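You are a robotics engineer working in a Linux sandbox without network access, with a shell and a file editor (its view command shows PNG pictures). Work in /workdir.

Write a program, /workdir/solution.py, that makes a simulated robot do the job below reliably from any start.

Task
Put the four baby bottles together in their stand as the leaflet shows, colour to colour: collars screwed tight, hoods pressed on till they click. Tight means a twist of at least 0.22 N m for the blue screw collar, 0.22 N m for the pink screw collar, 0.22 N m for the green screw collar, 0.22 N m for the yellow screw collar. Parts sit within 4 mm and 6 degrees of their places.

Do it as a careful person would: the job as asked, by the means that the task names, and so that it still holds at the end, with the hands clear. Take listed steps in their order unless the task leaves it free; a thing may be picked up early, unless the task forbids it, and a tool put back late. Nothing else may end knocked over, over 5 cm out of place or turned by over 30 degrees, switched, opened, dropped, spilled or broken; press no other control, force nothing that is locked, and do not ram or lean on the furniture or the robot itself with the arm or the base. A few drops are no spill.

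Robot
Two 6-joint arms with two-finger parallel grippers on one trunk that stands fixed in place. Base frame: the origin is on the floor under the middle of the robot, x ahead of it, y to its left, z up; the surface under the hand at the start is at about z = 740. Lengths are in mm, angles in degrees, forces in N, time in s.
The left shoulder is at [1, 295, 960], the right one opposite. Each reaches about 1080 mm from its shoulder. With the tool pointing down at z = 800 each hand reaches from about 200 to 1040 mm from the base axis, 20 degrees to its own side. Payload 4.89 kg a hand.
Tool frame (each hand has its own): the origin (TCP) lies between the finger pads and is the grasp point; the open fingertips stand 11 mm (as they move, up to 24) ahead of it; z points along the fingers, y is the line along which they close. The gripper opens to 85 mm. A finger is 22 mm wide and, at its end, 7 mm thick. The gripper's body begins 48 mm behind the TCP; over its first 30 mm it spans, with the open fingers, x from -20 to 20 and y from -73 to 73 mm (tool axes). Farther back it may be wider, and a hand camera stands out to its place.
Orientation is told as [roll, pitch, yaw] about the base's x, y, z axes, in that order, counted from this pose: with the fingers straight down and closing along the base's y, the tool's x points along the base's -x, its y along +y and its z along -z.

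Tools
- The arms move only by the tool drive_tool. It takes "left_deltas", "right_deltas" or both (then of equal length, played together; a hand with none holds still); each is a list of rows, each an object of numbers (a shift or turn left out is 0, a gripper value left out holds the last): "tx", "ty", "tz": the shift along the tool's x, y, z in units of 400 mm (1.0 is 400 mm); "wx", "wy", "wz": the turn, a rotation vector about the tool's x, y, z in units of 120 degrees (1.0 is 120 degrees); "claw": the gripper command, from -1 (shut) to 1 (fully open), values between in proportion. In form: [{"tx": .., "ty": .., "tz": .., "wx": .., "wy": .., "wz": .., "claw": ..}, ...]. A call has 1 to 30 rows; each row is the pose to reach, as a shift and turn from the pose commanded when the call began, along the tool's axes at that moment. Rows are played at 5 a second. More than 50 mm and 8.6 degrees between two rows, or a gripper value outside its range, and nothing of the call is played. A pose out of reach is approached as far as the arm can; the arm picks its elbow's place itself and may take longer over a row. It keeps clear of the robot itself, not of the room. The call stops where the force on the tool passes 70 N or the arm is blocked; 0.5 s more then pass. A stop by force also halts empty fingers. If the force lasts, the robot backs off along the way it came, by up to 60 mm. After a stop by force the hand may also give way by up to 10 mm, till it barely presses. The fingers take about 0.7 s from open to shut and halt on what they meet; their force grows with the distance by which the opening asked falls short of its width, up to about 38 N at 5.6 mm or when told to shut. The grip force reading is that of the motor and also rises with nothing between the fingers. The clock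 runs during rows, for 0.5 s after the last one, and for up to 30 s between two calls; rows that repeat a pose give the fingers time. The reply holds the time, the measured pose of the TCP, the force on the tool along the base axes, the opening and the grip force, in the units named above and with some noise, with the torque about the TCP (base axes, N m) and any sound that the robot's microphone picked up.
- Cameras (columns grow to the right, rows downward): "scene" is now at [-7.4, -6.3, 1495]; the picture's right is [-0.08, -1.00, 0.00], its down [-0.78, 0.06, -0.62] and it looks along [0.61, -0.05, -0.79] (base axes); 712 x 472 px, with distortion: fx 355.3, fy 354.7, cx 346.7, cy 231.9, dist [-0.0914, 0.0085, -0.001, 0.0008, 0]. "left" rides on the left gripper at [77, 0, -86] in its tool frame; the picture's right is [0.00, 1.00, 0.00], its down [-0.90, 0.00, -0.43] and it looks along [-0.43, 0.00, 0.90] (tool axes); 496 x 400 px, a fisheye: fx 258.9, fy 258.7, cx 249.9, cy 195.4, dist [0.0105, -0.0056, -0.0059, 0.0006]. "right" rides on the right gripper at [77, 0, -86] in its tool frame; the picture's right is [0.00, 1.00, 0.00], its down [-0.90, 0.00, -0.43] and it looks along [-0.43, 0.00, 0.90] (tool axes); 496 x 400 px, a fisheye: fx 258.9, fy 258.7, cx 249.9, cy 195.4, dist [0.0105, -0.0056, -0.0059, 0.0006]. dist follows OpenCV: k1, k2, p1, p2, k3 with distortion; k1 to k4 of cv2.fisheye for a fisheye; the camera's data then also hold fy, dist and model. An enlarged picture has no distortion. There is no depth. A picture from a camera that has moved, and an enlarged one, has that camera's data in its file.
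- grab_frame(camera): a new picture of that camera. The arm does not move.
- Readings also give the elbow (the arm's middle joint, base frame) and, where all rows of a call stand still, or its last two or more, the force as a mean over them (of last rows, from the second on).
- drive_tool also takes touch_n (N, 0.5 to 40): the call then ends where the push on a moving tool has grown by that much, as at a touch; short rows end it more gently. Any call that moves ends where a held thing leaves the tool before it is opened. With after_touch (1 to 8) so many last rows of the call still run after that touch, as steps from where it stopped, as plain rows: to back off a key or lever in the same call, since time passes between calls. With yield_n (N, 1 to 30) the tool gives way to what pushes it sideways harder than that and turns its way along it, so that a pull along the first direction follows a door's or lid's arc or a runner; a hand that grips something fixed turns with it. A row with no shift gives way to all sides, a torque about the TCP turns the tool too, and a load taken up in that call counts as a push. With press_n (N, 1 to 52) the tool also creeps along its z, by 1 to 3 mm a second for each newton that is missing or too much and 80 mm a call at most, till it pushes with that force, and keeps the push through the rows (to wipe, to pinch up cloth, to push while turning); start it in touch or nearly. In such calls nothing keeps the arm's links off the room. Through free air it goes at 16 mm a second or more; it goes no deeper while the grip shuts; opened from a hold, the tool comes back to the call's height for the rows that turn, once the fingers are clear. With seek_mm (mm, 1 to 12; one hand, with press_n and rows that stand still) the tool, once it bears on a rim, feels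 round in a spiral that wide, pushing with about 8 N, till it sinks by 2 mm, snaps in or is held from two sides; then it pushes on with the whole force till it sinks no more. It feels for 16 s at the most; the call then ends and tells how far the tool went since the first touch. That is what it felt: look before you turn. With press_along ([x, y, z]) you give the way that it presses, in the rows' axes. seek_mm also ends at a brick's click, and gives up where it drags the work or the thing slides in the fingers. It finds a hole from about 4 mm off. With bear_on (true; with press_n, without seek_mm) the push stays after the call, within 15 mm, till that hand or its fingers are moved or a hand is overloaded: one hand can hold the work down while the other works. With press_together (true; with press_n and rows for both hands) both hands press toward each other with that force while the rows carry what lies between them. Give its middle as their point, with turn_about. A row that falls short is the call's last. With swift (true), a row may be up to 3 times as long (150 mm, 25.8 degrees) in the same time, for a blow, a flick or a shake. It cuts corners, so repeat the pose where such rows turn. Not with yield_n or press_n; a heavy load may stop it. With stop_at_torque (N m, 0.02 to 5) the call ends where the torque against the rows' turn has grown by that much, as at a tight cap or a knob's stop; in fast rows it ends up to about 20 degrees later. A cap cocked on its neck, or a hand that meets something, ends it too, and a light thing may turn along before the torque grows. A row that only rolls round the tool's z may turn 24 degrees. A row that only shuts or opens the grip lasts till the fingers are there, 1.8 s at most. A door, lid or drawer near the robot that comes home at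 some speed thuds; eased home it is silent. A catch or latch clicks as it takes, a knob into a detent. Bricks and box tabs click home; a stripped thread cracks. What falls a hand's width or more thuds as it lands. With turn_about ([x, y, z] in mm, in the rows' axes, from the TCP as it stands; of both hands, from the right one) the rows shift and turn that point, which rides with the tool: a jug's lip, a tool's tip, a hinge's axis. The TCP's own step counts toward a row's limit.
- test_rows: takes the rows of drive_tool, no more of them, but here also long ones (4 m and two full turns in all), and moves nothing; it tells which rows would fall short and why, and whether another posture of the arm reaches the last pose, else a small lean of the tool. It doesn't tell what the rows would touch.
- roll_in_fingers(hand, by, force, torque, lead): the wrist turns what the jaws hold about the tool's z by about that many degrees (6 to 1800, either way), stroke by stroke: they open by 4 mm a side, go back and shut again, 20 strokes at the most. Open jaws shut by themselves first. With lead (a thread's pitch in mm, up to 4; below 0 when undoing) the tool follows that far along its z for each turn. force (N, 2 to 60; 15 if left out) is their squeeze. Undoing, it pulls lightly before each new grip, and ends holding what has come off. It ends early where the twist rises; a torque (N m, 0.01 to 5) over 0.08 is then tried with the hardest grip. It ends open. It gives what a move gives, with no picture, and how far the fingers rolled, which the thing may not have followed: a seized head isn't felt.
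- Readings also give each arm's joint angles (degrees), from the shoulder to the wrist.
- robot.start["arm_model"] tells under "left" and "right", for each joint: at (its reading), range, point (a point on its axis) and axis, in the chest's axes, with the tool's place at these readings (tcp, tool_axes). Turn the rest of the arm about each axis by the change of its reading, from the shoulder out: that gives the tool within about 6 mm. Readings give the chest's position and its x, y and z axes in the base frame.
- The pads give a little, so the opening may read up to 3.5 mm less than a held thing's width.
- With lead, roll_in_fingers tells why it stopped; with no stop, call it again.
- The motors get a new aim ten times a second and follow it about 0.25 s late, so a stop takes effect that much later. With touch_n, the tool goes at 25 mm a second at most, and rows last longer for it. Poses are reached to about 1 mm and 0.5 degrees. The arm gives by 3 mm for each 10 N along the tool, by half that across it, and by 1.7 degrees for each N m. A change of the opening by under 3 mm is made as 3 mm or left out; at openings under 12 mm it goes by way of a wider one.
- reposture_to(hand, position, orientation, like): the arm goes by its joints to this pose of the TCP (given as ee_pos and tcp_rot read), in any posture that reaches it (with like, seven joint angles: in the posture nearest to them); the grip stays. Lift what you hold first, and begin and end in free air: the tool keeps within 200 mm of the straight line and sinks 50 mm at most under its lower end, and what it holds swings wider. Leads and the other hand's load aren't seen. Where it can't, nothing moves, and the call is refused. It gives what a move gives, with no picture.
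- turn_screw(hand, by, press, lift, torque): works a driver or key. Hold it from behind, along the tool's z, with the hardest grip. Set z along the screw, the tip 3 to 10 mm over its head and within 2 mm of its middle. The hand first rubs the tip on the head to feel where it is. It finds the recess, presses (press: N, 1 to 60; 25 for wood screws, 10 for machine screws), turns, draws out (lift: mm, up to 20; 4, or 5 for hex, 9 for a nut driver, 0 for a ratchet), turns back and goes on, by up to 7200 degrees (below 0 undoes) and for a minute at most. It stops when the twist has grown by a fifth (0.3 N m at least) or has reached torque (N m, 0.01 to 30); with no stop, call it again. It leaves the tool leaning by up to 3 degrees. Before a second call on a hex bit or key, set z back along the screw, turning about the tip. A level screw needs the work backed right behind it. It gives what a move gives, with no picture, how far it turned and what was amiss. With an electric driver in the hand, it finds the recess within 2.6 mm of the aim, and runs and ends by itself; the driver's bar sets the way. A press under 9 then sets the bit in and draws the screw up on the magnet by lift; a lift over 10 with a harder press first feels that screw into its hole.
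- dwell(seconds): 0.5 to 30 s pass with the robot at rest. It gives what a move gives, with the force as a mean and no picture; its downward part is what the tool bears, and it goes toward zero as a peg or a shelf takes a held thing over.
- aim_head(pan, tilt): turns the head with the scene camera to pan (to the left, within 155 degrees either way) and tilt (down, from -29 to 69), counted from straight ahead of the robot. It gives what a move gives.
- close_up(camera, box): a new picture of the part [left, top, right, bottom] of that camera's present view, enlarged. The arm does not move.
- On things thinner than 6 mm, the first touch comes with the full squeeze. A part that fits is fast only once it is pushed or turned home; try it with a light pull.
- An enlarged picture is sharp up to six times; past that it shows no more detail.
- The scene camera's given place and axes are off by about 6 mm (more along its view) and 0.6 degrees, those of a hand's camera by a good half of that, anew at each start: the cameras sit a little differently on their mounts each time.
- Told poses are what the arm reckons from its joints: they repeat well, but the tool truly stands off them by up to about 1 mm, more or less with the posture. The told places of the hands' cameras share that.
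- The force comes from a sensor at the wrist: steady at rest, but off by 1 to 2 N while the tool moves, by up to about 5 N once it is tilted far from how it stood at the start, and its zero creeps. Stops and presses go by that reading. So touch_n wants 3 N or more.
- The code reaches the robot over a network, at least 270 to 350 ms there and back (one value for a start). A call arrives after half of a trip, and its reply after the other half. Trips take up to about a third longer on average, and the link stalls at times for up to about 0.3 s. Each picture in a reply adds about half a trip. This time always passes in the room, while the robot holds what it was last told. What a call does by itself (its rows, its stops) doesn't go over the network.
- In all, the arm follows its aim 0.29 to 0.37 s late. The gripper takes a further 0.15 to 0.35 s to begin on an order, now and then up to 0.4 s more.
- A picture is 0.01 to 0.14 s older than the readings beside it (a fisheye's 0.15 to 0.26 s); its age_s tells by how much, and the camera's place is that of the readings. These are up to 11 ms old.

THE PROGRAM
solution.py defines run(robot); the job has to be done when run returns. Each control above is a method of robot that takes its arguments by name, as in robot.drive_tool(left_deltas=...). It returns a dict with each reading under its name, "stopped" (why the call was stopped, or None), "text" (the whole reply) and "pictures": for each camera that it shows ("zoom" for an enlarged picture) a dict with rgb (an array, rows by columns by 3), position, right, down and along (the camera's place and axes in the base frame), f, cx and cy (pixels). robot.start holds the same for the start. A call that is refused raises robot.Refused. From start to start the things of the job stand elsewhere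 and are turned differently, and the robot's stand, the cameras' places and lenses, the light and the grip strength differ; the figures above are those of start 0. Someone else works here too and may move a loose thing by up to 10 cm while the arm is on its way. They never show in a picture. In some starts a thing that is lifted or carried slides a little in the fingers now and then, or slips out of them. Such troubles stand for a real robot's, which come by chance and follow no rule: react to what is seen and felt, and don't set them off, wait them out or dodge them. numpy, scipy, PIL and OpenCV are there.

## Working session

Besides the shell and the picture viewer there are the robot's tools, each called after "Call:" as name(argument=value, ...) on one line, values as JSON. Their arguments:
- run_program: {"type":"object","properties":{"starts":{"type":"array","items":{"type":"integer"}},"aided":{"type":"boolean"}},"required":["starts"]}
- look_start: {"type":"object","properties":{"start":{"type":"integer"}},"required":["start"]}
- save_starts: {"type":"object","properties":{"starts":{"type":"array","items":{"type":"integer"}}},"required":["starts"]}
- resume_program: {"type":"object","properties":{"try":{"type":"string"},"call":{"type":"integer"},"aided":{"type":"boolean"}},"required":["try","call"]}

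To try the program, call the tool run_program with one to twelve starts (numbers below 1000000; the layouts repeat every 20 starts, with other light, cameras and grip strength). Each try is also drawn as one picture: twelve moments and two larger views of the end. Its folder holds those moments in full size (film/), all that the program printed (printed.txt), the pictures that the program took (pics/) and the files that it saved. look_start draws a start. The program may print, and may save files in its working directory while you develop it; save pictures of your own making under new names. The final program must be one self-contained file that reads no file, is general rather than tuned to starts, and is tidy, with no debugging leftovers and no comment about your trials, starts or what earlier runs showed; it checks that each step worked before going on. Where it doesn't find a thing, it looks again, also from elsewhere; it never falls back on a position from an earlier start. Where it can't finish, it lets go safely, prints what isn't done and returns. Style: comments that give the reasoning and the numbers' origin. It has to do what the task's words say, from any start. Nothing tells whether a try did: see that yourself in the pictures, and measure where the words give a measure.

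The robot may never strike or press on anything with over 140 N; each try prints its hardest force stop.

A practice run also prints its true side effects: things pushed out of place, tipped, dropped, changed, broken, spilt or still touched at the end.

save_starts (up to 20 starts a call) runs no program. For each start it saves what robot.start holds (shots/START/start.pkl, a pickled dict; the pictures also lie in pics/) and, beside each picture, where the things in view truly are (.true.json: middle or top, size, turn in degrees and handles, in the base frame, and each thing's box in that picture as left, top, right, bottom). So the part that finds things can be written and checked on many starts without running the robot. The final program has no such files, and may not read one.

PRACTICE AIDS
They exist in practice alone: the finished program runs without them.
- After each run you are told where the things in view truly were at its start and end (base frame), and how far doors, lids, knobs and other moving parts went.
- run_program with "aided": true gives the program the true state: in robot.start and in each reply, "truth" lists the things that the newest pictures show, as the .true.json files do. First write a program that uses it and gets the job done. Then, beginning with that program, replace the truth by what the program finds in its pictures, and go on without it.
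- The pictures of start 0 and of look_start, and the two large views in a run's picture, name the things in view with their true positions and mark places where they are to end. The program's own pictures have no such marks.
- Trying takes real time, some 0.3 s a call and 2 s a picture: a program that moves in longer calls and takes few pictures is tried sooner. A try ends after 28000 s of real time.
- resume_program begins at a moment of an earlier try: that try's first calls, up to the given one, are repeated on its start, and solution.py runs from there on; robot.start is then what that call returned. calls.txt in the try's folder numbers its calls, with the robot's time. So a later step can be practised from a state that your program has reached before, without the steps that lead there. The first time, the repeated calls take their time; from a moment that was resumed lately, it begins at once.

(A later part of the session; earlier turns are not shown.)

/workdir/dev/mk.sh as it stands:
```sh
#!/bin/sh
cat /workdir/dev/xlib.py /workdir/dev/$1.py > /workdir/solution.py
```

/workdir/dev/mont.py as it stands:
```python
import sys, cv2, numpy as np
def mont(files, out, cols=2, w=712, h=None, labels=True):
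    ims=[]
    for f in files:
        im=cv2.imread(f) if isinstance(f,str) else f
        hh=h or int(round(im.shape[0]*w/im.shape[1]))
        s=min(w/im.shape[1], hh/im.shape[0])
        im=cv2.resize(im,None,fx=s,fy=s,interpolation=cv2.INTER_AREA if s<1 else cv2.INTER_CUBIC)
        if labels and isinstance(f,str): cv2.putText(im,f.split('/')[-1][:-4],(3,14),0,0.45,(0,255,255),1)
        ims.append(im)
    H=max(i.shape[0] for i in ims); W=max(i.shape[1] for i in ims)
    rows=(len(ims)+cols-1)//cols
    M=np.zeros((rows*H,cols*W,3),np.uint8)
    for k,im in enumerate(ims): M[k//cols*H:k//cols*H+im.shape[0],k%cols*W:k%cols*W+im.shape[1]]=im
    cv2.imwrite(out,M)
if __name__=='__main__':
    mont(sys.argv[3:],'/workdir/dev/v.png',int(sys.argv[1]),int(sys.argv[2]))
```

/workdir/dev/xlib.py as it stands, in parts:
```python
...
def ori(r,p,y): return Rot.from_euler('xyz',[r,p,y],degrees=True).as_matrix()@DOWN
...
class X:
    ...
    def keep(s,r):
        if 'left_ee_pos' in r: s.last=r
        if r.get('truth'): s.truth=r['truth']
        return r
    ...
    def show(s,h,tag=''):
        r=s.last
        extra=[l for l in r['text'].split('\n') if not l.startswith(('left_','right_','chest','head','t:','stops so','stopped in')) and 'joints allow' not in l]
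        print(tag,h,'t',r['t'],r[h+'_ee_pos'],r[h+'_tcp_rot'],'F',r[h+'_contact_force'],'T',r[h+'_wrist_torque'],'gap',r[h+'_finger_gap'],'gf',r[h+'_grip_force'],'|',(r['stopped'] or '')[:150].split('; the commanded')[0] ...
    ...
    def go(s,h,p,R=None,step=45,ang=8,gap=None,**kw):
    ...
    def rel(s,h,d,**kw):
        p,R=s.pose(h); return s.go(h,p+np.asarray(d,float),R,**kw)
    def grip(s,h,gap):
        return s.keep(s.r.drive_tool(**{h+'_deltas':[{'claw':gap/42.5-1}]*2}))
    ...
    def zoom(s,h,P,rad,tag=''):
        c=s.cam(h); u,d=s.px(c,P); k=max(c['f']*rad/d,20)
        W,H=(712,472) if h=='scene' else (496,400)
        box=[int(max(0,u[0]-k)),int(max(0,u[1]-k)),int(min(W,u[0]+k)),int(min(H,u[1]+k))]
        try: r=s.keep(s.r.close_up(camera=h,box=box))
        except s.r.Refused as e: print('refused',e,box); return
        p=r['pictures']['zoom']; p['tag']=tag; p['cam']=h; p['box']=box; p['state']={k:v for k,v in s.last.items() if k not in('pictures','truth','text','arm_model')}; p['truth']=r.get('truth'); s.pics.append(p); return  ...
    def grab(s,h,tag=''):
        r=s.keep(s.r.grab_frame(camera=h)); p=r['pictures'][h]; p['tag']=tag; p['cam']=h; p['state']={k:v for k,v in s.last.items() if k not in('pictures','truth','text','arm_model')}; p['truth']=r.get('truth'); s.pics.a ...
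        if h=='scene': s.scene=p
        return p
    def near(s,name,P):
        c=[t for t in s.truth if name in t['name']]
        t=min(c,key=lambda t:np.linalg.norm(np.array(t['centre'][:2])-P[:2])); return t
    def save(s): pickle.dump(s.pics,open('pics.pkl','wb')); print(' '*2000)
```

View /workdir/dev/v.png

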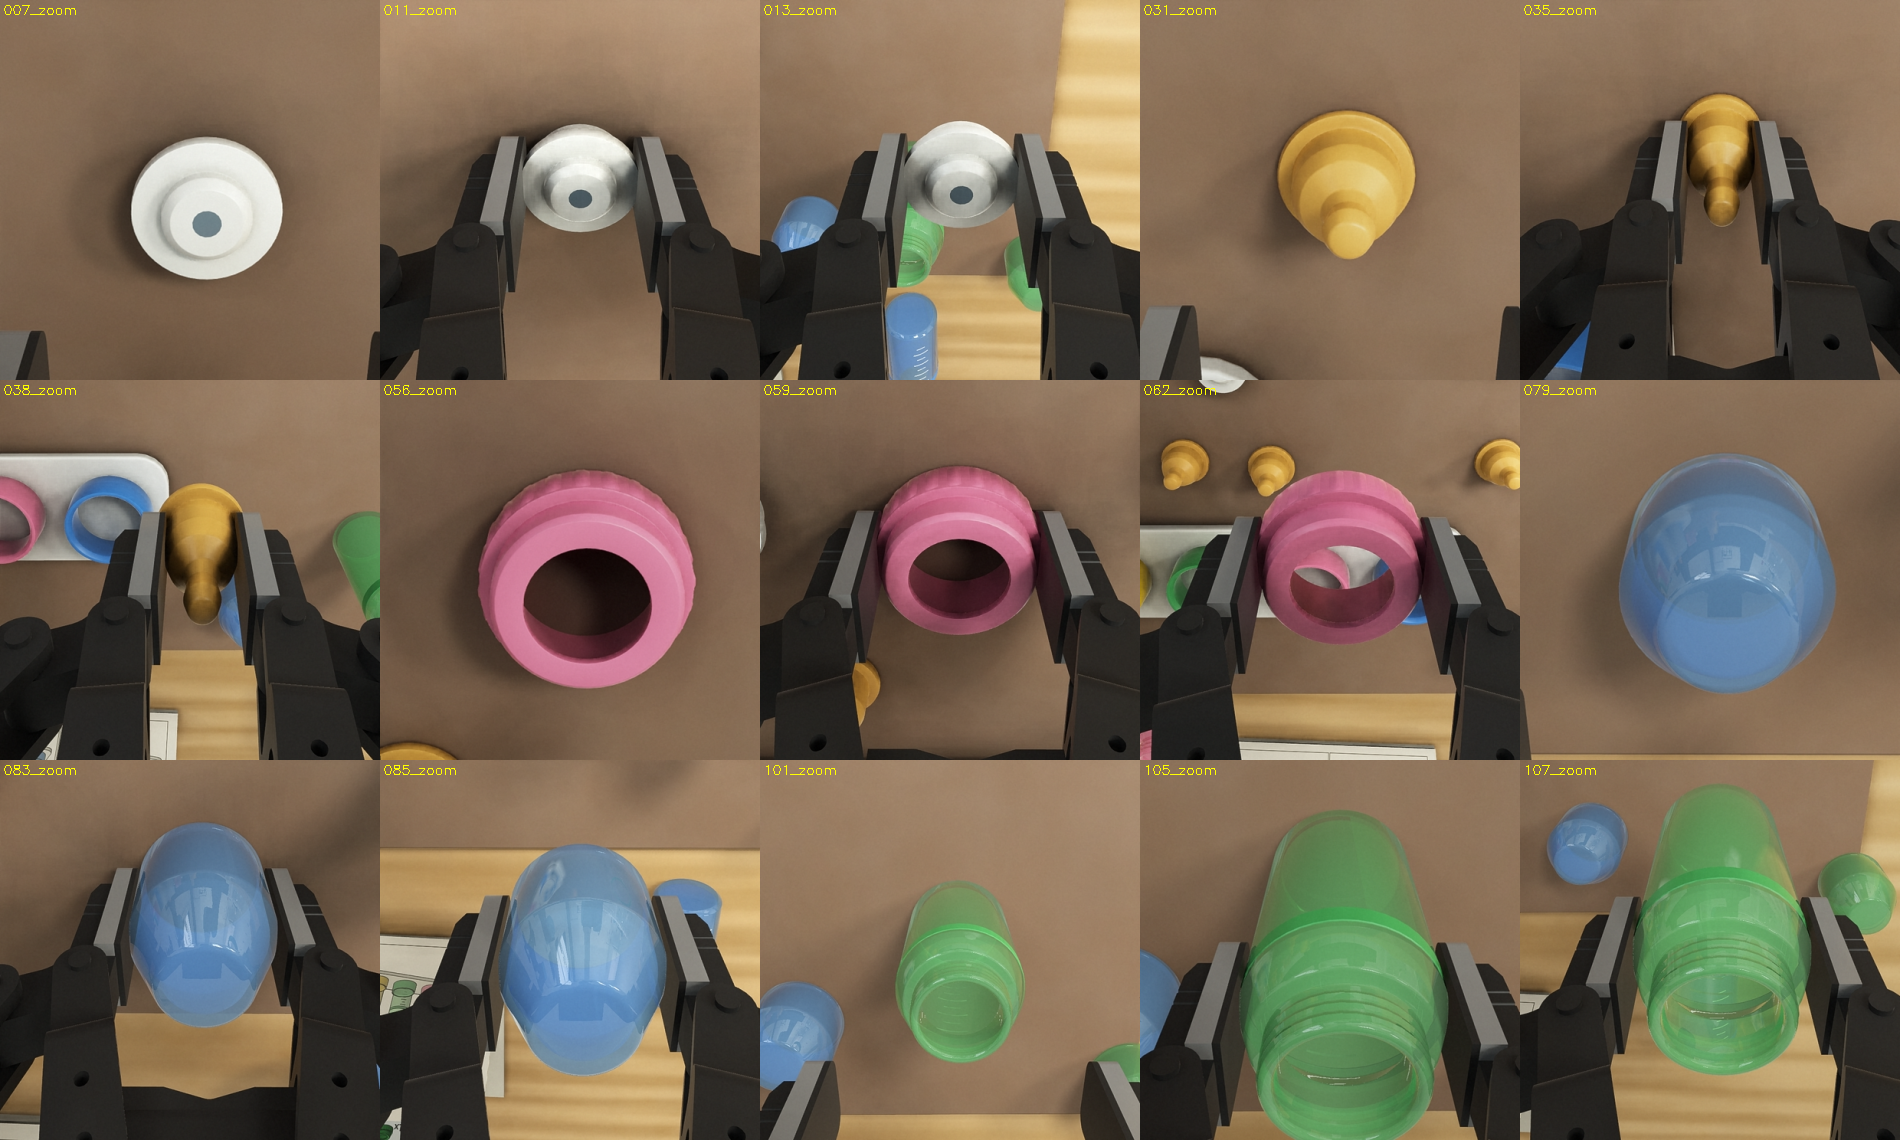

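Call:
run_program(starts=[13], aided=true)

```text
start 13: the program ran to its end; ended at 146 s after 87 calls; force stops 0; side effects: none; picture: runs/005_start13/film.png
truly, at the start (base frame, mm): bottle stand middle [540.0, 10.0, 763.0], turned -90.0 degrees; blue baby bottle middle [767.0, 309.0, 764.0], turned -90.0 degrees; air vent middle [432.0, 349.0, 756.0], turned 151.0 degrees; teat middle [336.0, -101.0, 765.0], turned 130.0 degrees; pink baby bottle middle [631.0, -56.0, 797.0], turned -141.0 degrees; air vent middle [372.0, -4.0, 756.0], turned -3.0 degrees; teat middle [448.0, 22.0, 765.0], turned 88.0 degrees; green baby bottle middle [568.0, 316.0, 797.0], turned 83.0 degrees; air vent middle [377.0, -167.0, 756.0], turned 107.0 degrees; teat middle [443.0, -39.0, 765.0], turned -38.0 degrees; yellow baby bottle middle [554.0, -319.0, 797.0], turned 39.0 degrees; air vent middle [414.0, -304.0, 756.0], turned 115.0 degrees; teat middle [444.0, 187.0, 765.0], turned 23.0 degrees; blue screw collar middle [369.0, -390.0, 757.0], turned 1.0 degrees; blue bottle hood middle [623.0, 229.0, 770.0], turned 145.0 degrees; pink screw collar middle [382.0, 68.0, 757.0], turned -149.0 degrees
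truly, at the end (base frame, mm): bottle stand middle [540.0, 10.0, 763.0], turned -90.0 degrees; blue baby bottle middle [767.0, 309.0, 764.0], turned -90.0 degrees; air vent middle [432.0, 349.0, 756.0], turned 151.0 degrees; teat middle [336.0, -101.0, 765.0], turned 130.0 degrees; pink baby bottle middle [631.0, -56.0, 797.0], turned -141.0 degrees; air vent middle [372.0, -4.0, 756.0], turned -3.0 degrees; teat middle [448.0, 22.0, 765.0], turned 88.0 degrees; green baby bottle middle [568.0, 316.0, 797.0], turned 83.0 degrees; air vent middle [377.0, -167.0, 756.0], turned 107.0 degrees; teat middle [443.0, -39.0, 765.0], turned -38.0 degrees; yellow baby bottle middle [554.0, -319.0, 797.0], turned 39.0 degrees; air vent middle [414.0, -304.0, 756.0], turned 115.0 degrees; teat middle [406.0, 133.0, 757.0], turned 122.0 degrees; blue screw collar middle [369.0, -390.0, 757.0], turned 1.0 degrees; blue bottle hood middle [623.0, 229.0, 770.0], turned 146.0 degrees; pink screw collar middle [382.0, 68.0, 757.0], turned -149.0 degrees
 [0.03, -0.03, 0.01] gap 65.5 gf 0.0 |  []
grip left t 126.6 [568.5, 316.3, 835.2] [0.0, 0.0, -0.4] F [0.0, -0.1, 0.9] T [0.02, -0.03, 0.01] gap 47.7 gf 41.6 |  []
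green baby left t 132.8 [600.5, -100.1, 1022.5] [0.4, 0.1, 0.2] F [-0.1, 0.1, -0.2] T [-0.05, -0.02, -0.01] gap 47.7 gf 40.9 |  []
touch left t 143.0 [568.7, 315.9, 835.4] [0.1, 0.2, 0.2] F [-0.1, 0.1, 1.9] T [0.01, -0.05, 0.01] gap 47.7 gf 41.7 | stopped in row 1 (left hand): the force on the tool changed by as much as was asked []
```

```bash
cd /workdir; d=$(ls -d runs/* | tail -1); echo $d; cut -c1-200 $d/printed.txt; python3 - <<E
import pickle,sys; sys.path.insert(0,'dev')
from mont import mont
P=pickle.load(open('$d/pics.pkl','rb'))
mont([p['rgb'][...,::-1] for p in P if 'side' in p['tag']]+[p['rgb'][...,::-1] for p in P if 'under' in p['tag']],'dev/v.png',5,390,390)
E
```

```text
runs/005_start13
 right t 4.0 [455.4, -99.5, 978.7] [-0.3, -44.8, 0.1] F [0.0, 1.1, -0.5] T [-0.13, -0.06, -0.07] gap 85.1 gf 0.1 |  []
down left t 9.6 [432.2, 349.4, 780.0] [0.0, 0.0, 0.1] F [0.2, 0.0, 0.8] T [-0.02, 0.02, 0.02] gap 50.3 gf 0.0 |  []
grip left t 12.3 [432.1, 349.5, 779.9] [0.0, 0.0, 0.1] F [0.3, -0.3, 0.5] T [0.02, 0.02, 0.01] gap 33.3 gf 41.5 |  []
air vent left t 19.4 [599.2, -99.8, 1008.7] [0.0, 0.0, 0.1] F [0.5, 0.1, -0.2] T [-0.04, 0.07, 0.0] gap 33.3 gf 41.8 |  []
touch left t 30.1 [432.2, 349.3, 779.8] [0.0, -0.1, 0.1] F [0.5, -0.1, 1.3] T [0.02, -0.04, 0.0] gap 33.3 gf 41.9 | stopped in row 1 (left hand): the force on the tool changed by as much as was asked 
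down left t 39.3 [443.8, 186.4, 774.1] [-0.1, 0.2, -0.4] F [0.0, 0.2, -0.1] T [-0.04, -0.02, 0.01] gap 50.7 gf 0.1 |  []
grip left t 41.3 [443.9, 186.3, 774.4] [0.0, 0.1, -0.4] F [-0.2, -0.2, 0.0] T [0.02, -0.05, 0.01] gap 24.1 gf 0.1 |  []
teat left t 48.0 [600.8, -100.3, 994.5] [0.3, 0.2, 0.1] F [0.4, 0.0, 0.2] T [-0.02, 0.05, 0.02] gap 24.1 gf 0.1 |  []
touch left t 58.5 [443.8, 187.0, 771.1] [0.1, 0.1, 0.1] F [0.2, -0.3, 0.8] T [0.02, 0.0, 0.01] gap 24.1 gf 0.1 | stopped in row 1 (left hand): the force on the tool changed by as much as was asked []
down left t 67.6 [381.9, 68.3, 772.2] [0.1, 0.1, 0.1] F [-0.1, -0.2, 0.4] T [0.02, -0.03, 0.02] gap 64.8 gf 0.0 |  []
grip left t 70.2 [382.0, 68.3, 772.3] [0.1, 0.1, 0.1] F [0.1, 0.0, 0.2] T [-0.01, 0.0, 0.02] gap 47.4 gf 41.3 |  []
pink screw left t 77.3 [599.8, -100.9, 999.4] [0.0, -0.2, 0.1] F [0.0, 0.1, -0.4] T [-0.02, 0.0, 0.01] gap 47.4 gf 41.3 |  []
touch left t 88.1 [382.2, 68.2, 772.4] [0.0, -0.3, 0.1] F [-0.2, -0.3, 0.8] T [0.01, -0.06, 0.01] gap 47.4 gf 41.1 | stopped in row 1 (left hand): the force on the tool changed by as much as was asked
down left t 97.8 [623.0, 229.6, 782.6] [0.1, 0.2, 0.1] F [0.2, -0.5, 0.6] T [0.06, 0.0, 0.02] gap 65.1 gf 0.0 |  []
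grip left t 99.6 [623.0, 229.6, 782.7] [0.1, 0.1, 0.1] F [0.3, -0.1, 0.3] T [0.0, 0.01, 0.01] gap 46.6 gf 1.8 |  []
blue bottle hood left t 105.7 [598.8, -100.1, 999.1] [0.0, 0.2, 0.0] F [0.2, 0.2, 0.1] T [-0.03, 0.02, 0.01] gap 46.6 gf 1.5 |  []
touch left t 115.1 [623.3, 228.7, 782.1] [-0.1, 0.2, 0.1] F [0.2, -0.7, 0.1] T [0.08, 0.0, 0.0] gap 46.6 gf 2.0 | stopped in row 1 (left hand): the force on the tool changed by as much as was asked []
down left t 124.1 [568.5, 316.3, 834.9] [0.0, 0.0, -0.4] F [-0.1, -0.3, 0.6] T [0.03, -0.03, 0.01] gap 65.5 gf 0.0 |  []
grip left t 126.6 [568.5, 316.3, 835.2] [0.0, 0.0, -0.4] F [0.0, -0.1, 0.9] T [0.02, -0.03, 0.01] gap 47.7 gf 41.6 |  []
green baby left t 132.8 [600.5, -100.1, 1022.5] [0.4, 0.1, 0.2] F [-0.1, 0.1, -0.2] T [-0.05, -0.02, -0.01] gap 47.7 gf 40.9 |  []
touch left t 143.0 [568.7, 315.9, 835.4] [0.1, 0.2, 0.2] F [-0.1, 0.1, 1.9] T [0.01, -0.05, 0.01] gap 47.7 gf 41.7 | stopped in row 1 (left hand): the force on the tool changed by as much as was asked
                                                                                                                                                                                                        
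```

View /workdir/dev/v.png

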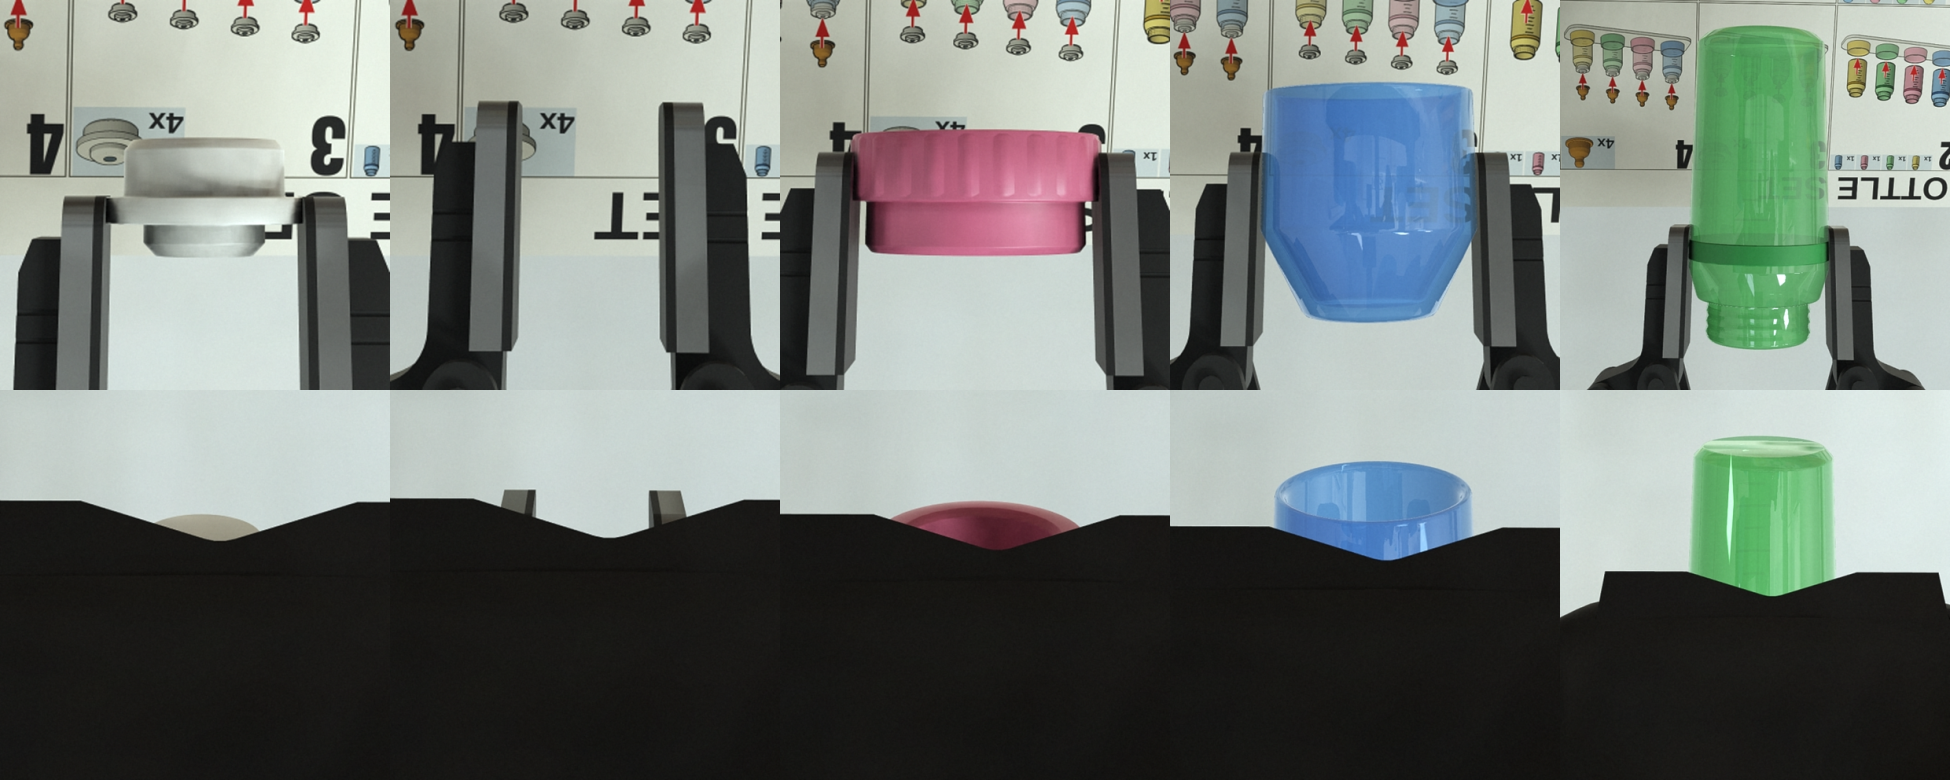

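```bash
cd /workdir; python3 - <<'E'
import pickle,cv2,numpy as np
P=pickle.load(open('runs/005_start13/pics.pkl','rb'))
out=[]
for p in P:
    if 'side' not in p['tag'] or 'teat' in p['tag']: continue
    tcp=np.array(p['state']['left_ee_pos'])
    big='green' in p['tag']; S=7 if big else 14; H=56 if big else 28
    c=np.array([600,-100,985.])
    ys=(np.arange(2*H*S)/S-H); 
    Y,Z=np.meshgrid(ys,-ys)
    W=c+np.stack([0*Y,Y,Z],-1)-p['position']
    u=p['cx']+p['f']*(W@p['right'])/(W@p['along']); v=p['cy']+p['f']*(W@p['down'])/(W@p['along'])
    im=cv2.remap(p['rgb'][...,::-1].copy(),u.astype('f4'),v.astype('f4'),cv2.INTER_CUBIC)
    st=10 if big else 5
    for k in range(-50,51,st):
        q=int((k+H)*S)
        for j in range(-50,51,st):
            cv2.drawMarker(im,(q,int((H-j)*S)),(0,0,255),cv2.MARKER_CROSS,5,1)
        cv2.putText(im,str(k),(q-8,12),0,.4,(0,0,255),1); cv2.putText(im,str(-k),(0,q+4),0,.4,(0,0,255),1)
    print(p['tag'],tcp-c,p['position']-c)
    out.append(im)
cv2.imwrite('dev/v.png',np.vstack([np.hstack(out[:2]),np.hstack(out[2:])]))
E
```

```text
air vent_side [-0.8  0.2 23.7] [-2.597e+02  1.000e-01  1.300e+00]
pink screw_side [-0.2 -0.9 14.4] [-259.7    0.3    1.2]
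blue bottle hood_side [-1.2 -0.1 14.1] [-259.8    0.3    1.2]
green baby_side [ 0.5 -0.1 37.5] [-259.7    0.3    1.1]
```

View /workdir/dev/v.png

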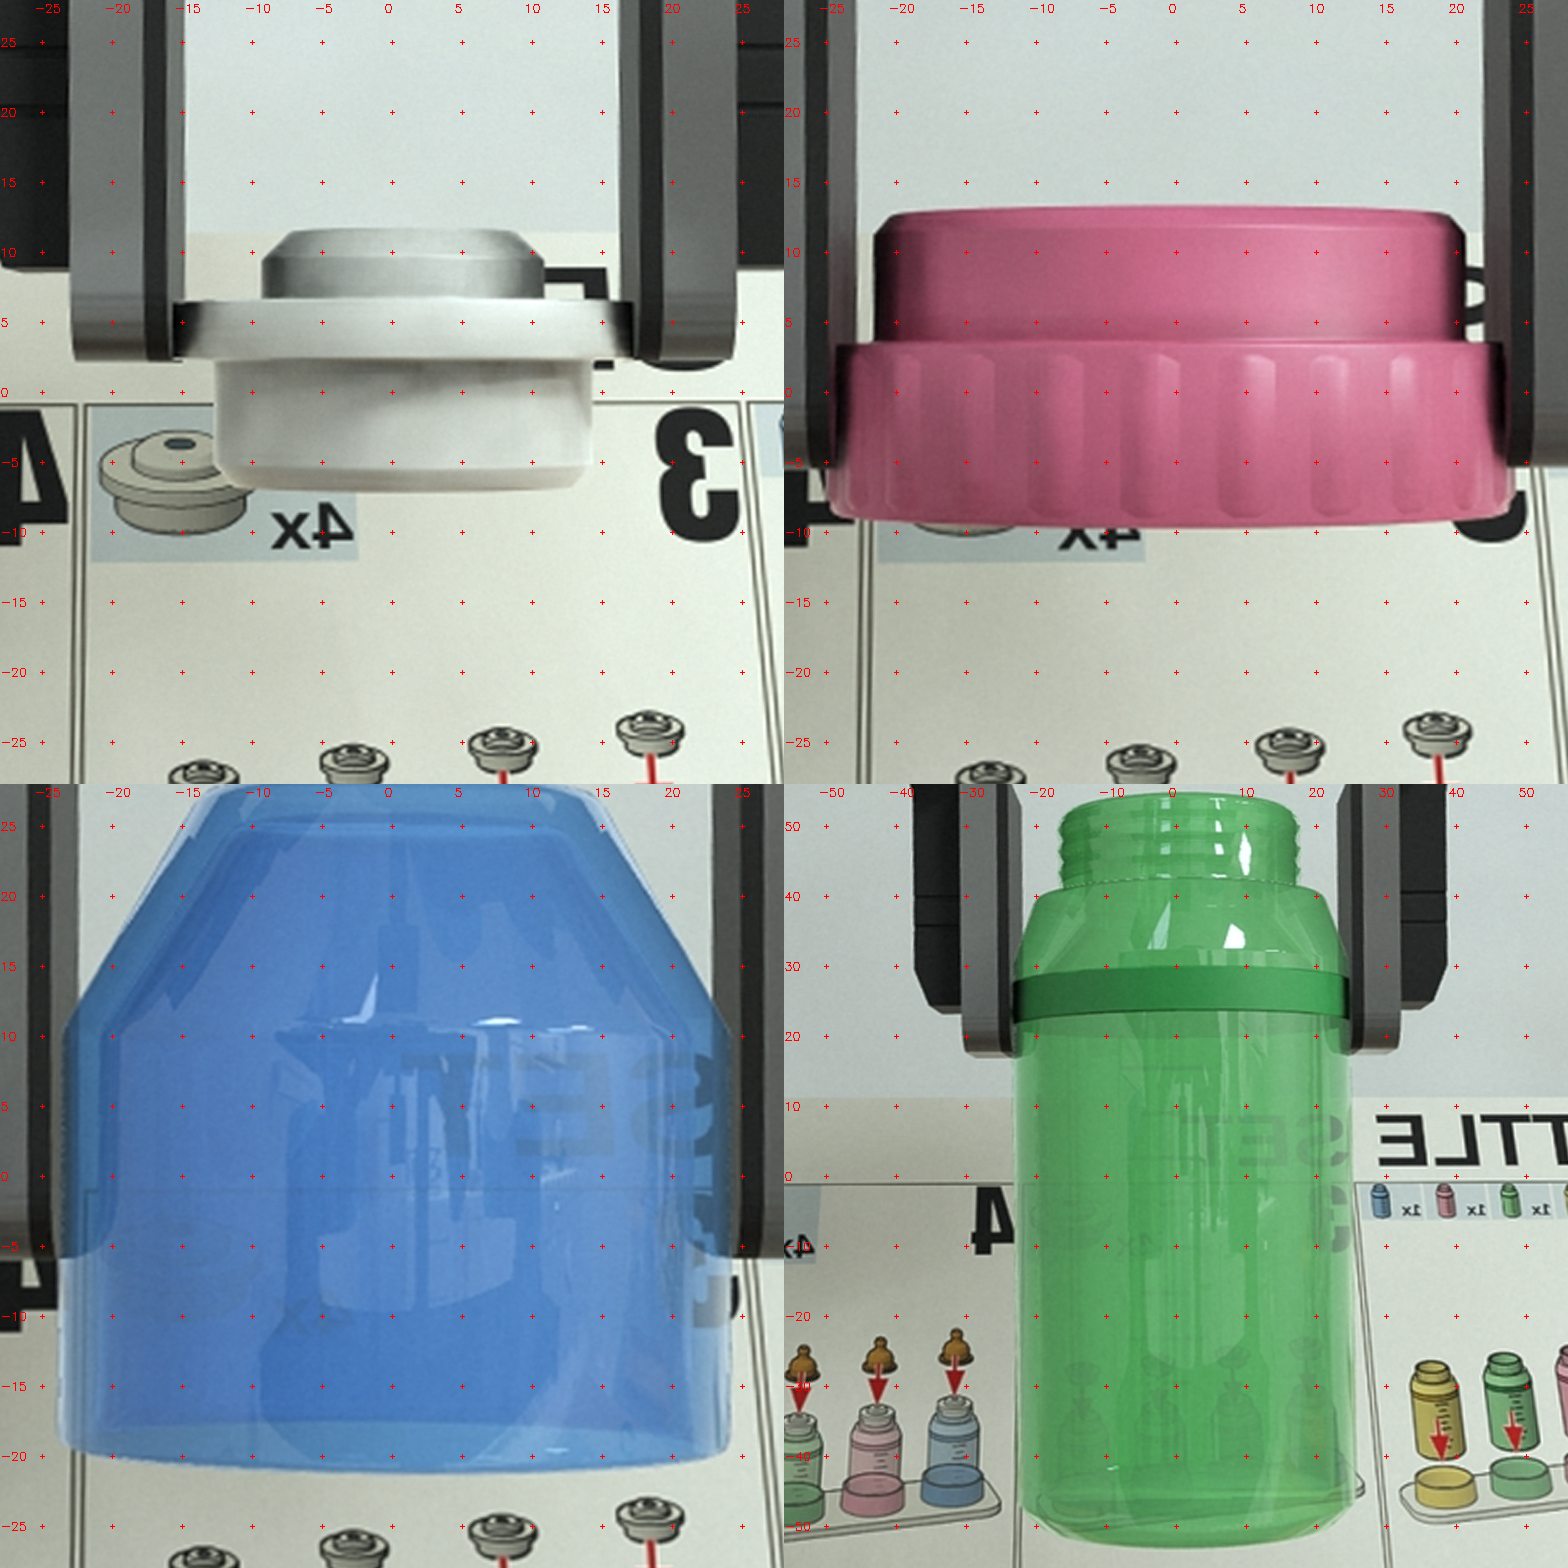

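```bash
cd /workdir
cat > dev/x3.py <<'E'
def run(robot):
    x=X(robot); L,Rt='left','right'
    ring=np.array([740.,124])
    def tr(name,P=ring):
        x.grab('scene'); t=x.near(name,np.array(P)); print('   truth',t['name'],t['centre'],t['yaw'],t['tilt'])
    def pick(h,name,pos,z,gap,g2,yaw=0):
        t=x.near(name,np.array(pos)); c=np.array(t['centre'])
        x.go(h,[c[0],c[1],930],ori(0,0,yaw),gap=gap); x.go(h,[c[0],c[1],z+40]); x.go(h,[c[0],c[1],z],step=15); x.go(h,[c[0],c[1],z],ori(0,0,yaw))
        x.grip(h,g2); x.show(h,'grip '+name); x.go(h,[c[0],c[1],950])
    def put(h,name,z,yaw=0,f=4):
        x.go(h,[*ring,max(950,z+40)],ori(0,0,yaw)); x.go(h,[*ring,z+35],ori(0,0,yaw)); x.go(h,[*ring,z+35],ori(0,0,yaw))
        x.zoom(h,[*ring,z-10],55,name+'_over')
        x.go(h,[*ring,z-15],ori(0,0,yaw),touch_n=f); x.show(h,'touch '+name)
    def press(h,n):
        x.keep(robot.drive_tool(**{h+'_deltas':[{}]*4},press_n=n)); x.show(h,'press %d'%n)
    def off(h,gap,name):
        x.grip(h,gap); x.rel(h,[0,0,60]); x.zoom(h,[*ring,850],55,name+'_done'); tr(name)
    x.grab('scene')
    pick(L,'blue baby',[833,126],835,65,0); put(L,'bottle',843); off(L,60,'blue baby')
    pick(L,'vent',[538,331],780,50,0); put(L,'vent',879); press(L,10); off(L,45,'vent')
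    pick(L,'teat',[547,238],775.5,50,0); put(L,'teat',887); press(L,10); off(L,45,'teat')
    x.go(L,[600,400,1000])
    pick(Rt,'blue screw',[683,-251],771,65,0,0); put(Rt,'collar',868); press(Rt,5); tr('blue screw'); tr('blue baby')
    x.zoom('scene',[*ring,830],90,'collar_on')
    for k in range(2):
        r=x.keep(robot.roll_in_fingers(hand=Rt,by=360,force=15,torque=0.3,lead=3)); x.show(Rt,'roll'); tr('blue screw'); tr('blue baby')
        x.zoom('scene',[*ring,830],90,'rolled')
    x.save()
E
dev/mk.sh x3
```

```text
(no output)
```

Call:
run_program(starts=[14], aided=true)

```text
start 14: the program ran to its end; ended at 143 s after 72 calls; force stops 0; side effects: none; picture: runs/006_start14/film.png
truly, at the start (base frame, mm): bottle stand middle [740.0, 10.0, 763.0], turned -90.0 degrees; blue baby bottle middle [833.0, 126.0, 797.0], turned -89.0 degrees; air vent middle [538.0, 331.0, 756.0], turned 46.0 degrees; teat middle [547.0, 238.0, 765.0], turned 84.0 degrees; pink baby bottle middle [821.0, -388.0, 797.0], turned -47.0 degrees; air vent middle [710.0, 396.0, 756.0], turned -176.0 degrees; teat middle [550.0, -6.0, 765.0], turned 131.0 degrees; green baby bottle middle [828.0, -16.0, 797.0], turned 2.0 degrees; air vent middle [546.0, -114.0, 756.0], turned -34.0 degrees; teat middle [648.0, 54.0, 765.0], turned -122.0 degrees; yellow baby bottle middle [955.0, -230.0, 790.0], turned 34.0 degrees; air vent middle [611.0, -310.0, 756.0], turned -94.0 degrees; teat middle [615.0, -395.0, 765.0], turned 92.0 degrees; blue screw collar middle [683.0, -251.0, 757.0], turned 165.0 degrees; blue bottle hood middle [828.0, 386.0, 770.0], turned 80.0 degrees; pink screw collar middle [639.0, 252.0, 757.0], turned -168.0 degrees
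truly, at the end (base frame, mm): bottle stand middle [740.0, 10.0, 763.0], turned -90.0 degrees; blue baby bottle middle [740.0, 127.0, 807.0], turned -96.0 degrees; air vent middle [741.0, 126.0, 857.0], turned 103.0 degrees; teat middle [740.0, 126.0, 879.0], turned 87.0 degrees; pink baby bottle middle [821.0, -388.0, 797.0], turned -47.0 degrees; air vent middle [710.0, 396.0, 756.0], turned -176.0 degrees; teat middle [550.0, -6.0, 765.0], turned 131.0 degrees; green baby bottle middle [828.0, -16.0, 797.0], turned 2.0 degrees; air vent middle [546.0, -114.0, 756.0], turned -34.0 degrees; teat middle [648.0, 54.0, 765.0], turned -122.0 degrees; yellow baby bottle middle [955.0, -230.0, 790.0], turned 34.0 degrees; air vent middle [611.0, -310.0, 756.0], turned -94.0 degrees; teat middle [615.0, -395.0, 765.0], turned 92.0 degrees; blue screw collar middle [740.0, 127.0, 863.0], turned 41.0 degrees; blue bottle hood middle [828.0, 386.0, 770.0], turned 80.0 degrees; pink screw collar middle [639.0, 252.0, 757.0], turned -168.0 degrees
f 33.8 | the grip shut on nothing ['fingers rolled: 120.0', 'strokes: 2', 'stopped: the grip shut on nothing']
   truth blue screw collar [741.0, 126.0, 863.0] 47.0 0
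   truth blue baby bottle [741.0, 126.0, 807.0] -90.0 0
roll right t 141.4 [741.3, 124.1, 906.2] [-0.4, 0.1, -120.2] F [-0.4, 0.4, -0.1] T [-0.08, -0.06, -0.02] gap 18.7 gf 0.2 |  ['fingers rolled: 360.0', 'strokes: 3']
   truth blue screw collar [740.0, 127.0, 863.0] 41.0 0
   truth blue baby bottle [740.0, 127.0, 807.0] -96.0 0
```

```bash
cd /workdir; d=$(ls -d runs/* | tail -1); echo $d; cut -c1-420 $d/printed.txt; tail -22 $d/calls.txt | tr '\n' ';'; python3 dev/mont.py 5 300 $d/pics/*zoom.png
```

```text
runs/006_start14
grip blue baby left t 9.5 [832.6, 125.6, 835.3] [0.0, 0.0, 0.0] F [-0.2, 0.4, 2.3] T [-0.01, -0.01, 0.0] gap 47.9 gf 32.9 |  []
touch bottle left t 17.6 [740.0, 123.9, 863.8] [0.2, 0.0, 0.0] F [-0.4, 1.1, 0.8] T [0.1, -0.05, 0.0] gap 47.9 gf 33.2 | stopped in row 1 (left hand): the force on the tool changed by as much as was asked []
   truth blue baby bottle [740.0, 127.0, 807.0] -88.0 0
grip vent left t 30.5 [538.2, 331.4, 779.4] [-0.4, 0.0, 0.0] F [-0.3, 0.1, 0.2] T [0.03, -0.05, 0.01] gap 33.3 gf 33.9 |  []
touch vent left t 40.0 [740.0, 123.9, 889.1] [-0.2, -0.2, -0.3] F [0.0, -0.4, 2.1] T [0.02, 0.02, -0.01] gap 33.3 gf 33.6 | stopped in row 2 (left hand): the force on the tool changed by as much as was asked []
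press 10 left t 41.8 [740.6, 123.2, 889.0] [-0.4, -0.3, -0.3] F [-1.2, -0.7, 9.8] T [-0.07, 0.09, 0.0] gap 33.3 gf 33.2 |  []
   truth air vent [741.0, 127.0, 857.0] 45.0 0
grip teat left t 54.9 [547.0, 237.6, 776.3] [0.3, 0.1, -0.3] F [-0.2, -0.5, 0.8] T [0.05, 0.0, 0.02] gap 21.8 gf 33.5 |  []
touch teat left t 66.0 [740.6, 123.7, 895.2] [0.0, -0.3, -0.3] F [-0.2, -0.1, 1.6] T [0.03, 0.0, 0.02] gap 21.8 gf 33.4 | stopped in row 2 (left hand): the force on the tool changed by as much as was asked []
press 10 left t 67.8 [741.1, 123.7, 894.6] [0.2, 0.0, -0.2] F [-1.3, 0.2, 10.7] T [0.13, -0.02, 0.03] gap 21.8 gf 34.0 |  []
   truth teat [739.0, 115.0, 880.0] 86.0 17
grip blue screw right t 84.3 [683.2, -251.2, 770.9] [0.0, 0.1, 0.0] F [-0.1, 0.0, 0.3] T [-0.02, -0.01, -0.02] gap 47.6 gf 33.5 |  []
touch collar right t 93.5 [739.6, 123.4, 901.4] [-0.1, -0.1, 0.0] F [-0.1, -0.5, 0.8] T [0.01, -0.04, -0.01] gap 47.6 gf 34.1 | stopped in row 1 (right hand): the force on the tool changed by as much as was asked []
press 5 right t 95.3 [740.1, 123.5, 900.3] [-0.1, -0.1, 0.0] F [-0.5, -0.7, 3.0] T [-0.07, -0.09, -0.02] gap 47.6 gf 34.0 |  []
   truth blue screw collar [740.0, 123.0, 887.0] 165.0 0
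   truth blue baby bottle [740.0, 129.0, 807.0] -89.0 1
roll right t 119.4 [740.5, 124.1, 905.0] [0.3, 0.2, 59.8] F [-0.6, 0.0, 0.3] T [0.01, -0.09, -0.03] gap 11.9 gf 33.8 | the grip shut on nothing ['fingers rolled: 120.0', 'strokes: 2', 'stopped: the grip shut on nothing']
   truth blue screw collar [741.0, 126.0, 863.0] 47.0 0
   truth blue baby bottle [741.0, 126.0, 807.0] -90.0 0
roll right t 141.4 [741.3, 124.1, 906.2] [-0.4, 0.1, -120.2] F [-0.4, 0.4, -0.1] T [-0.08, -0.06, -0.02] gap 18.7 gf 0.2 |  ['fingers rolled: 360.0', 'strokes: 3']
   truth blue screw collar [740.0, 127.0, 863.0] 41.0 0
   truth blue baby bottle [740.0, 127.0, 807.0] -96.0 0
                                                                                                                                                                                                                                                                                                                                                                                                                                    
51 78.8 s drive_tool;52 80.5 s drive_tool;53 81.7 s drive_tool;54 84.3 s drive_tool;55 86.2 s drive_tool;56 89.0 s drive_tool;57 90.4 s drive_tool;58 91.6 s drive_tool;59 91.9 s close_up;60 93.5 s drive_tool;61 95.3 s drive_tool;62 95.6 s grab_frame;63 96.1 s grab_frame;64 96.6 s close_up;65 119.4 s roll_in_fingers;66 119.8 s grab_frame;67 120.2 s grab_frame;68 120.8 s close_up;69 141.4 s roll_in_fingers;70 141.7 s grab_frame;71 142.2 s grab_frame;72 142.7 s close_up;
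```

View /workdir/dev/v.png

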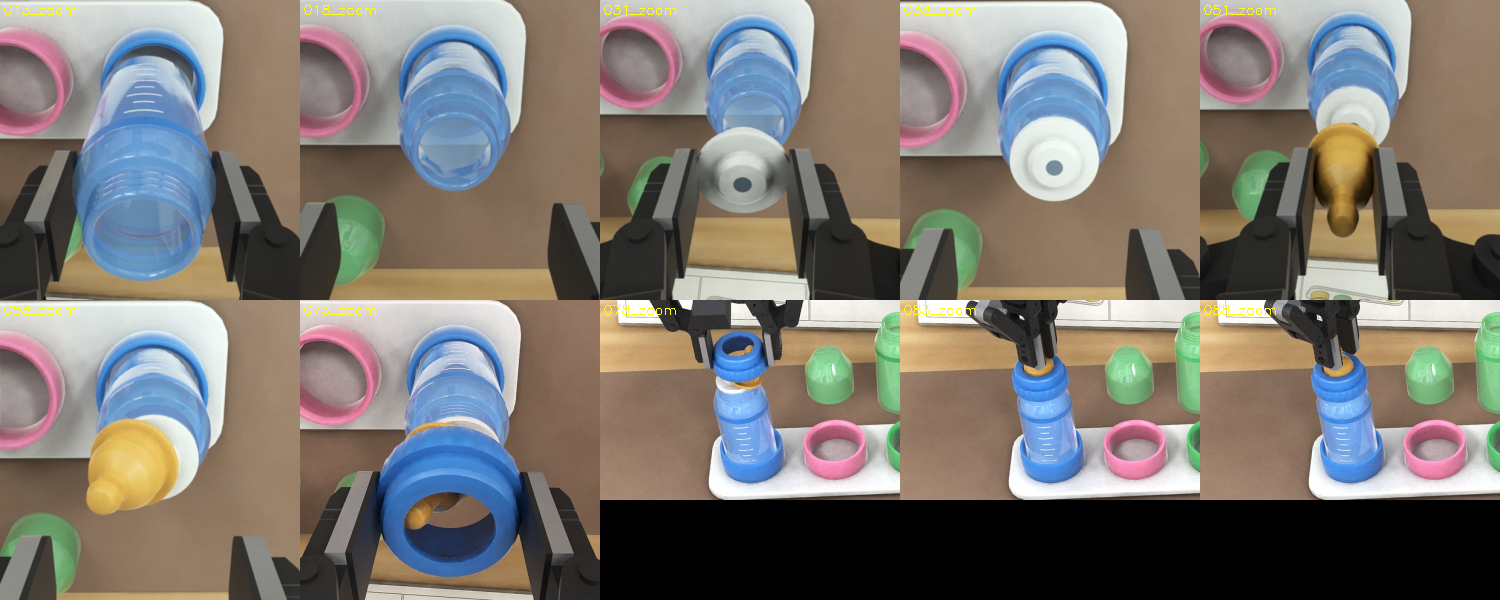

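```bash
cd /workdir
cat > dev/x4.py <<'E'
def run(robot):
    x=X(robot); L,Rt='left','right'
    x.keep(robot.dwell(seconds=0.5)); x.grab('scene')
    ring=np.array([740.,127])
    def tr(*names):
        x.grab('scene'); print('   truth',[(t['name'][:10],t['centre'],t['yaw'],t['tilt']) for t in [x.near(n,ring) for n in names]])
    x.grip(Rt,60); x.go(Rt,[*ring,930],ori(0,0,0)); x.go(Rt,[*ring,877],ori(0,0,0)); x.go(Rt,[*ring,877],ori(0,0,0))
    x.grip(Rt,0); x.show(Rt,'grip'); tr('blue screw','blue baby')
    for k in range(3):
        r=x.keep(robot.roll_in_fingers(hand=Rt,by=360,force=30,torque=0.3,lead=3)); x.show(Rt,'roll'); tr('blue screw','blue baby')
    x.zoom('scene',[*ring,830],90,'rolled')
    x.save()
E
dev/mk.sh x4
```

```text
(no output)
```

Call:
resume_program(try="006_start14", call=72, aided=true)

```text
start 14: the program ran to its end; ended at 257 s after 15 calls; force stops 0; side effects: none; picture: runs/007_start14/film.png
truly, at the start (base frame, mm): bottle stand middle [740.0, 10.0, 763.0], turned -90.0 degrees; blue baby bottle middle [833.0, 126.0, 797.0], turned -89.0 degrees; air vent middle [538.0, 331.0, 756.0], turned 46.0 degrees; teat middle [547.0, 238.0, 765.0], turned 84.0 degrees; pink baby bottle middle [821.0, -388.0, 797.0], turned -47.0 degrees; air vent middle [710.0, 396.0, 756.0], turned -176.0 degrees; teat middle [550.0, -6.0, 765.0], turned 131.0 degrees; green baby bottle middle [828.0, -16.0, 797.0], turned 2.0 degrees; air vent middle [546.0, -114.0, 756.0], turned -34.0 degrees; teat middle [648.0, 54.0, 765.0], turned -122.0 degrees; yellow baby bottle middle [955.0, -230.0, 790.0], turned 34.0 degrees; air vent middle [611.0, -310.0, 756.0], turned -94.0 degrees; teat middle [615.0, -395.0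, 765.0], turned 92.0 degrees; blue screw collar middle [683.0, -251.0, 757.0], turned 165.0 degrees; blue bottle hood middle [828.0, 386.0, 770.0], turned 80.0 degrees; pink screw collar middle [639.0, 252.0, 757.0], turned -168.0 degrees
truly, at the end (base frame, mm): bottle stand middle [740.0, 10.0, 763.0], turned -90.0 degrees; blue baby bottle middle [741.0, 127.0, 807.0], turned -93.0 degrees; air vent middle [741.0, 127.0, 857.0], turned 106.0 degrees; teat middle [741.0, 127.0, 879.0], turned 90.0 degrees; pink baby bottle middle [821.0, -388.0, 797.0], turned -47.0 degrees; air vent middle [710.0, 396.0, 756.0], turned -176.0 degrees; teat middle [550.0, -6.0, 765.0], turned 131.0 degrees; green baby bottle middle [828.0, -16.0, 797.0], turned 2.0 degrees; air vent middle [546.0, -114.0, 756.0], turned -34.0 degrees; teat middle [648.0, 54.0, 765.0], turned -122.0 degrees; yellow baby bottle middle [955.0, -230.0, 790.0], turned 34.0 degrees; air vent middle [611.0, -310.0, 756.0], turned -94.0 degrees; teat middle [615.0, -395.0, 765.0], turned 92.0 degrees; blue screw collar middle [741.0, 127.0, 863.0], turned 40.0 degrees; blue bottle hood middle [828.0, 386.0, 770.0], turned 80.0 degrees; pink screw collar middle [639.0, 252.0, 757.0], turned -168.0 degrees
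6.5] [0.5, -0.1, -0.2] F [-0.2, -0.2, 0.1] T [0.03, -0.04, -0.03] gap 70.7 gf 0.0 |  ['fingers rolled: 360.0', 'strokes: 4']
   truth [('blue screw', [741.0, 127.0, 863.0], 40.0, 0), ('blue baby ', [741.0, 127.0, 807.0], -96.0, 0)]
roll right t 255.7 [739.7, 126.2, 876.8] [1.0, -0.4, -0.2] F [-0.3, 0.0, 0.1] T [0.01, -0.03, -0.03] gap 70.7 gf 0.0 |  ['fingers rolled: 360.0', 'strokes: 4']
   truth [('blue screw', [741.0, 127.0, 863.0], 40.0, 0), ('blue baby ', [741.0, 127.0, 807.0], -93.0, 0)]
```

```bash
cd /workdir; d=$(ls -d runs/* | tail -1); echo $d; cut -c1-420 $d/printed.txt | sed 's/  *$//'; tail -4 $d/calls.txt | tr '\n' ';'
```

```text
runs/007_start14
grip right t 156.7 [739.5, 126.9, 876.9] [0.3, 0.2, -0.3] F [-0.4, 0.1, 0.2] T [-0.03, -0.06, -0.02] gap 47.9 gf 33.9 |  []
   truth [('blue screw', [740.0, 127.0, 863.0], 41.0, 0), ('blue baby ', [740.0, 127.0, 807.0], -96.0, 0)]
roll right t 188.8 [740.1, 125.6, 876.4] [0.6, 0.2, -0.2] F [-0.2, 0.1, 0.4] T [-0.03, -0.04, -0.01] gap 70.7 gf 0.0 |  ['fingers rolled: 360.0', 'strokes: 4']
   truth [('blue screw', [741.0, 127.0, 863.0], 41.0, 0), ('blue baby ', [741.0, 127.0, 807.0], -96.0, 0)]
roll right t 222.4 [740.6, 126.0, 876.5] [0.5, -0.1, -0.2] F [-0.2, -0.2, 0.1] T [0.03, -0.04, -0.03] gap 70.7 gf 0.0 |  ['fingers rolled: 360.0', 'strokes: 4']
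   truth [('blue screw', [741.0, 127.0, 863.0], 40.0, 0), ('blue baby ', [741.0, 127.0, 807.0], -96.0, 0)]
roll right t 255.7 [739.7, 126.2, 876.8] [1.0, -0.4, -0.2] F [-0.3, 0.0, 0.1] T [0.01, -0.03, -0.03] gap 70.7 gf 0.0 |  ['fingers rolled: 360.0', 'strokes: 4']
   truth [('blue screw', [741.0, 127.0, 863.0], 40.0, 0), ('blue baby ', [741.0, 127.0, 807.0], -93.0, 0)]

84 222.7 s grab_frame;85 255.7 s roll_in_fingers;86 256.0 s grab_frame;87 256.5 s close_up;
```

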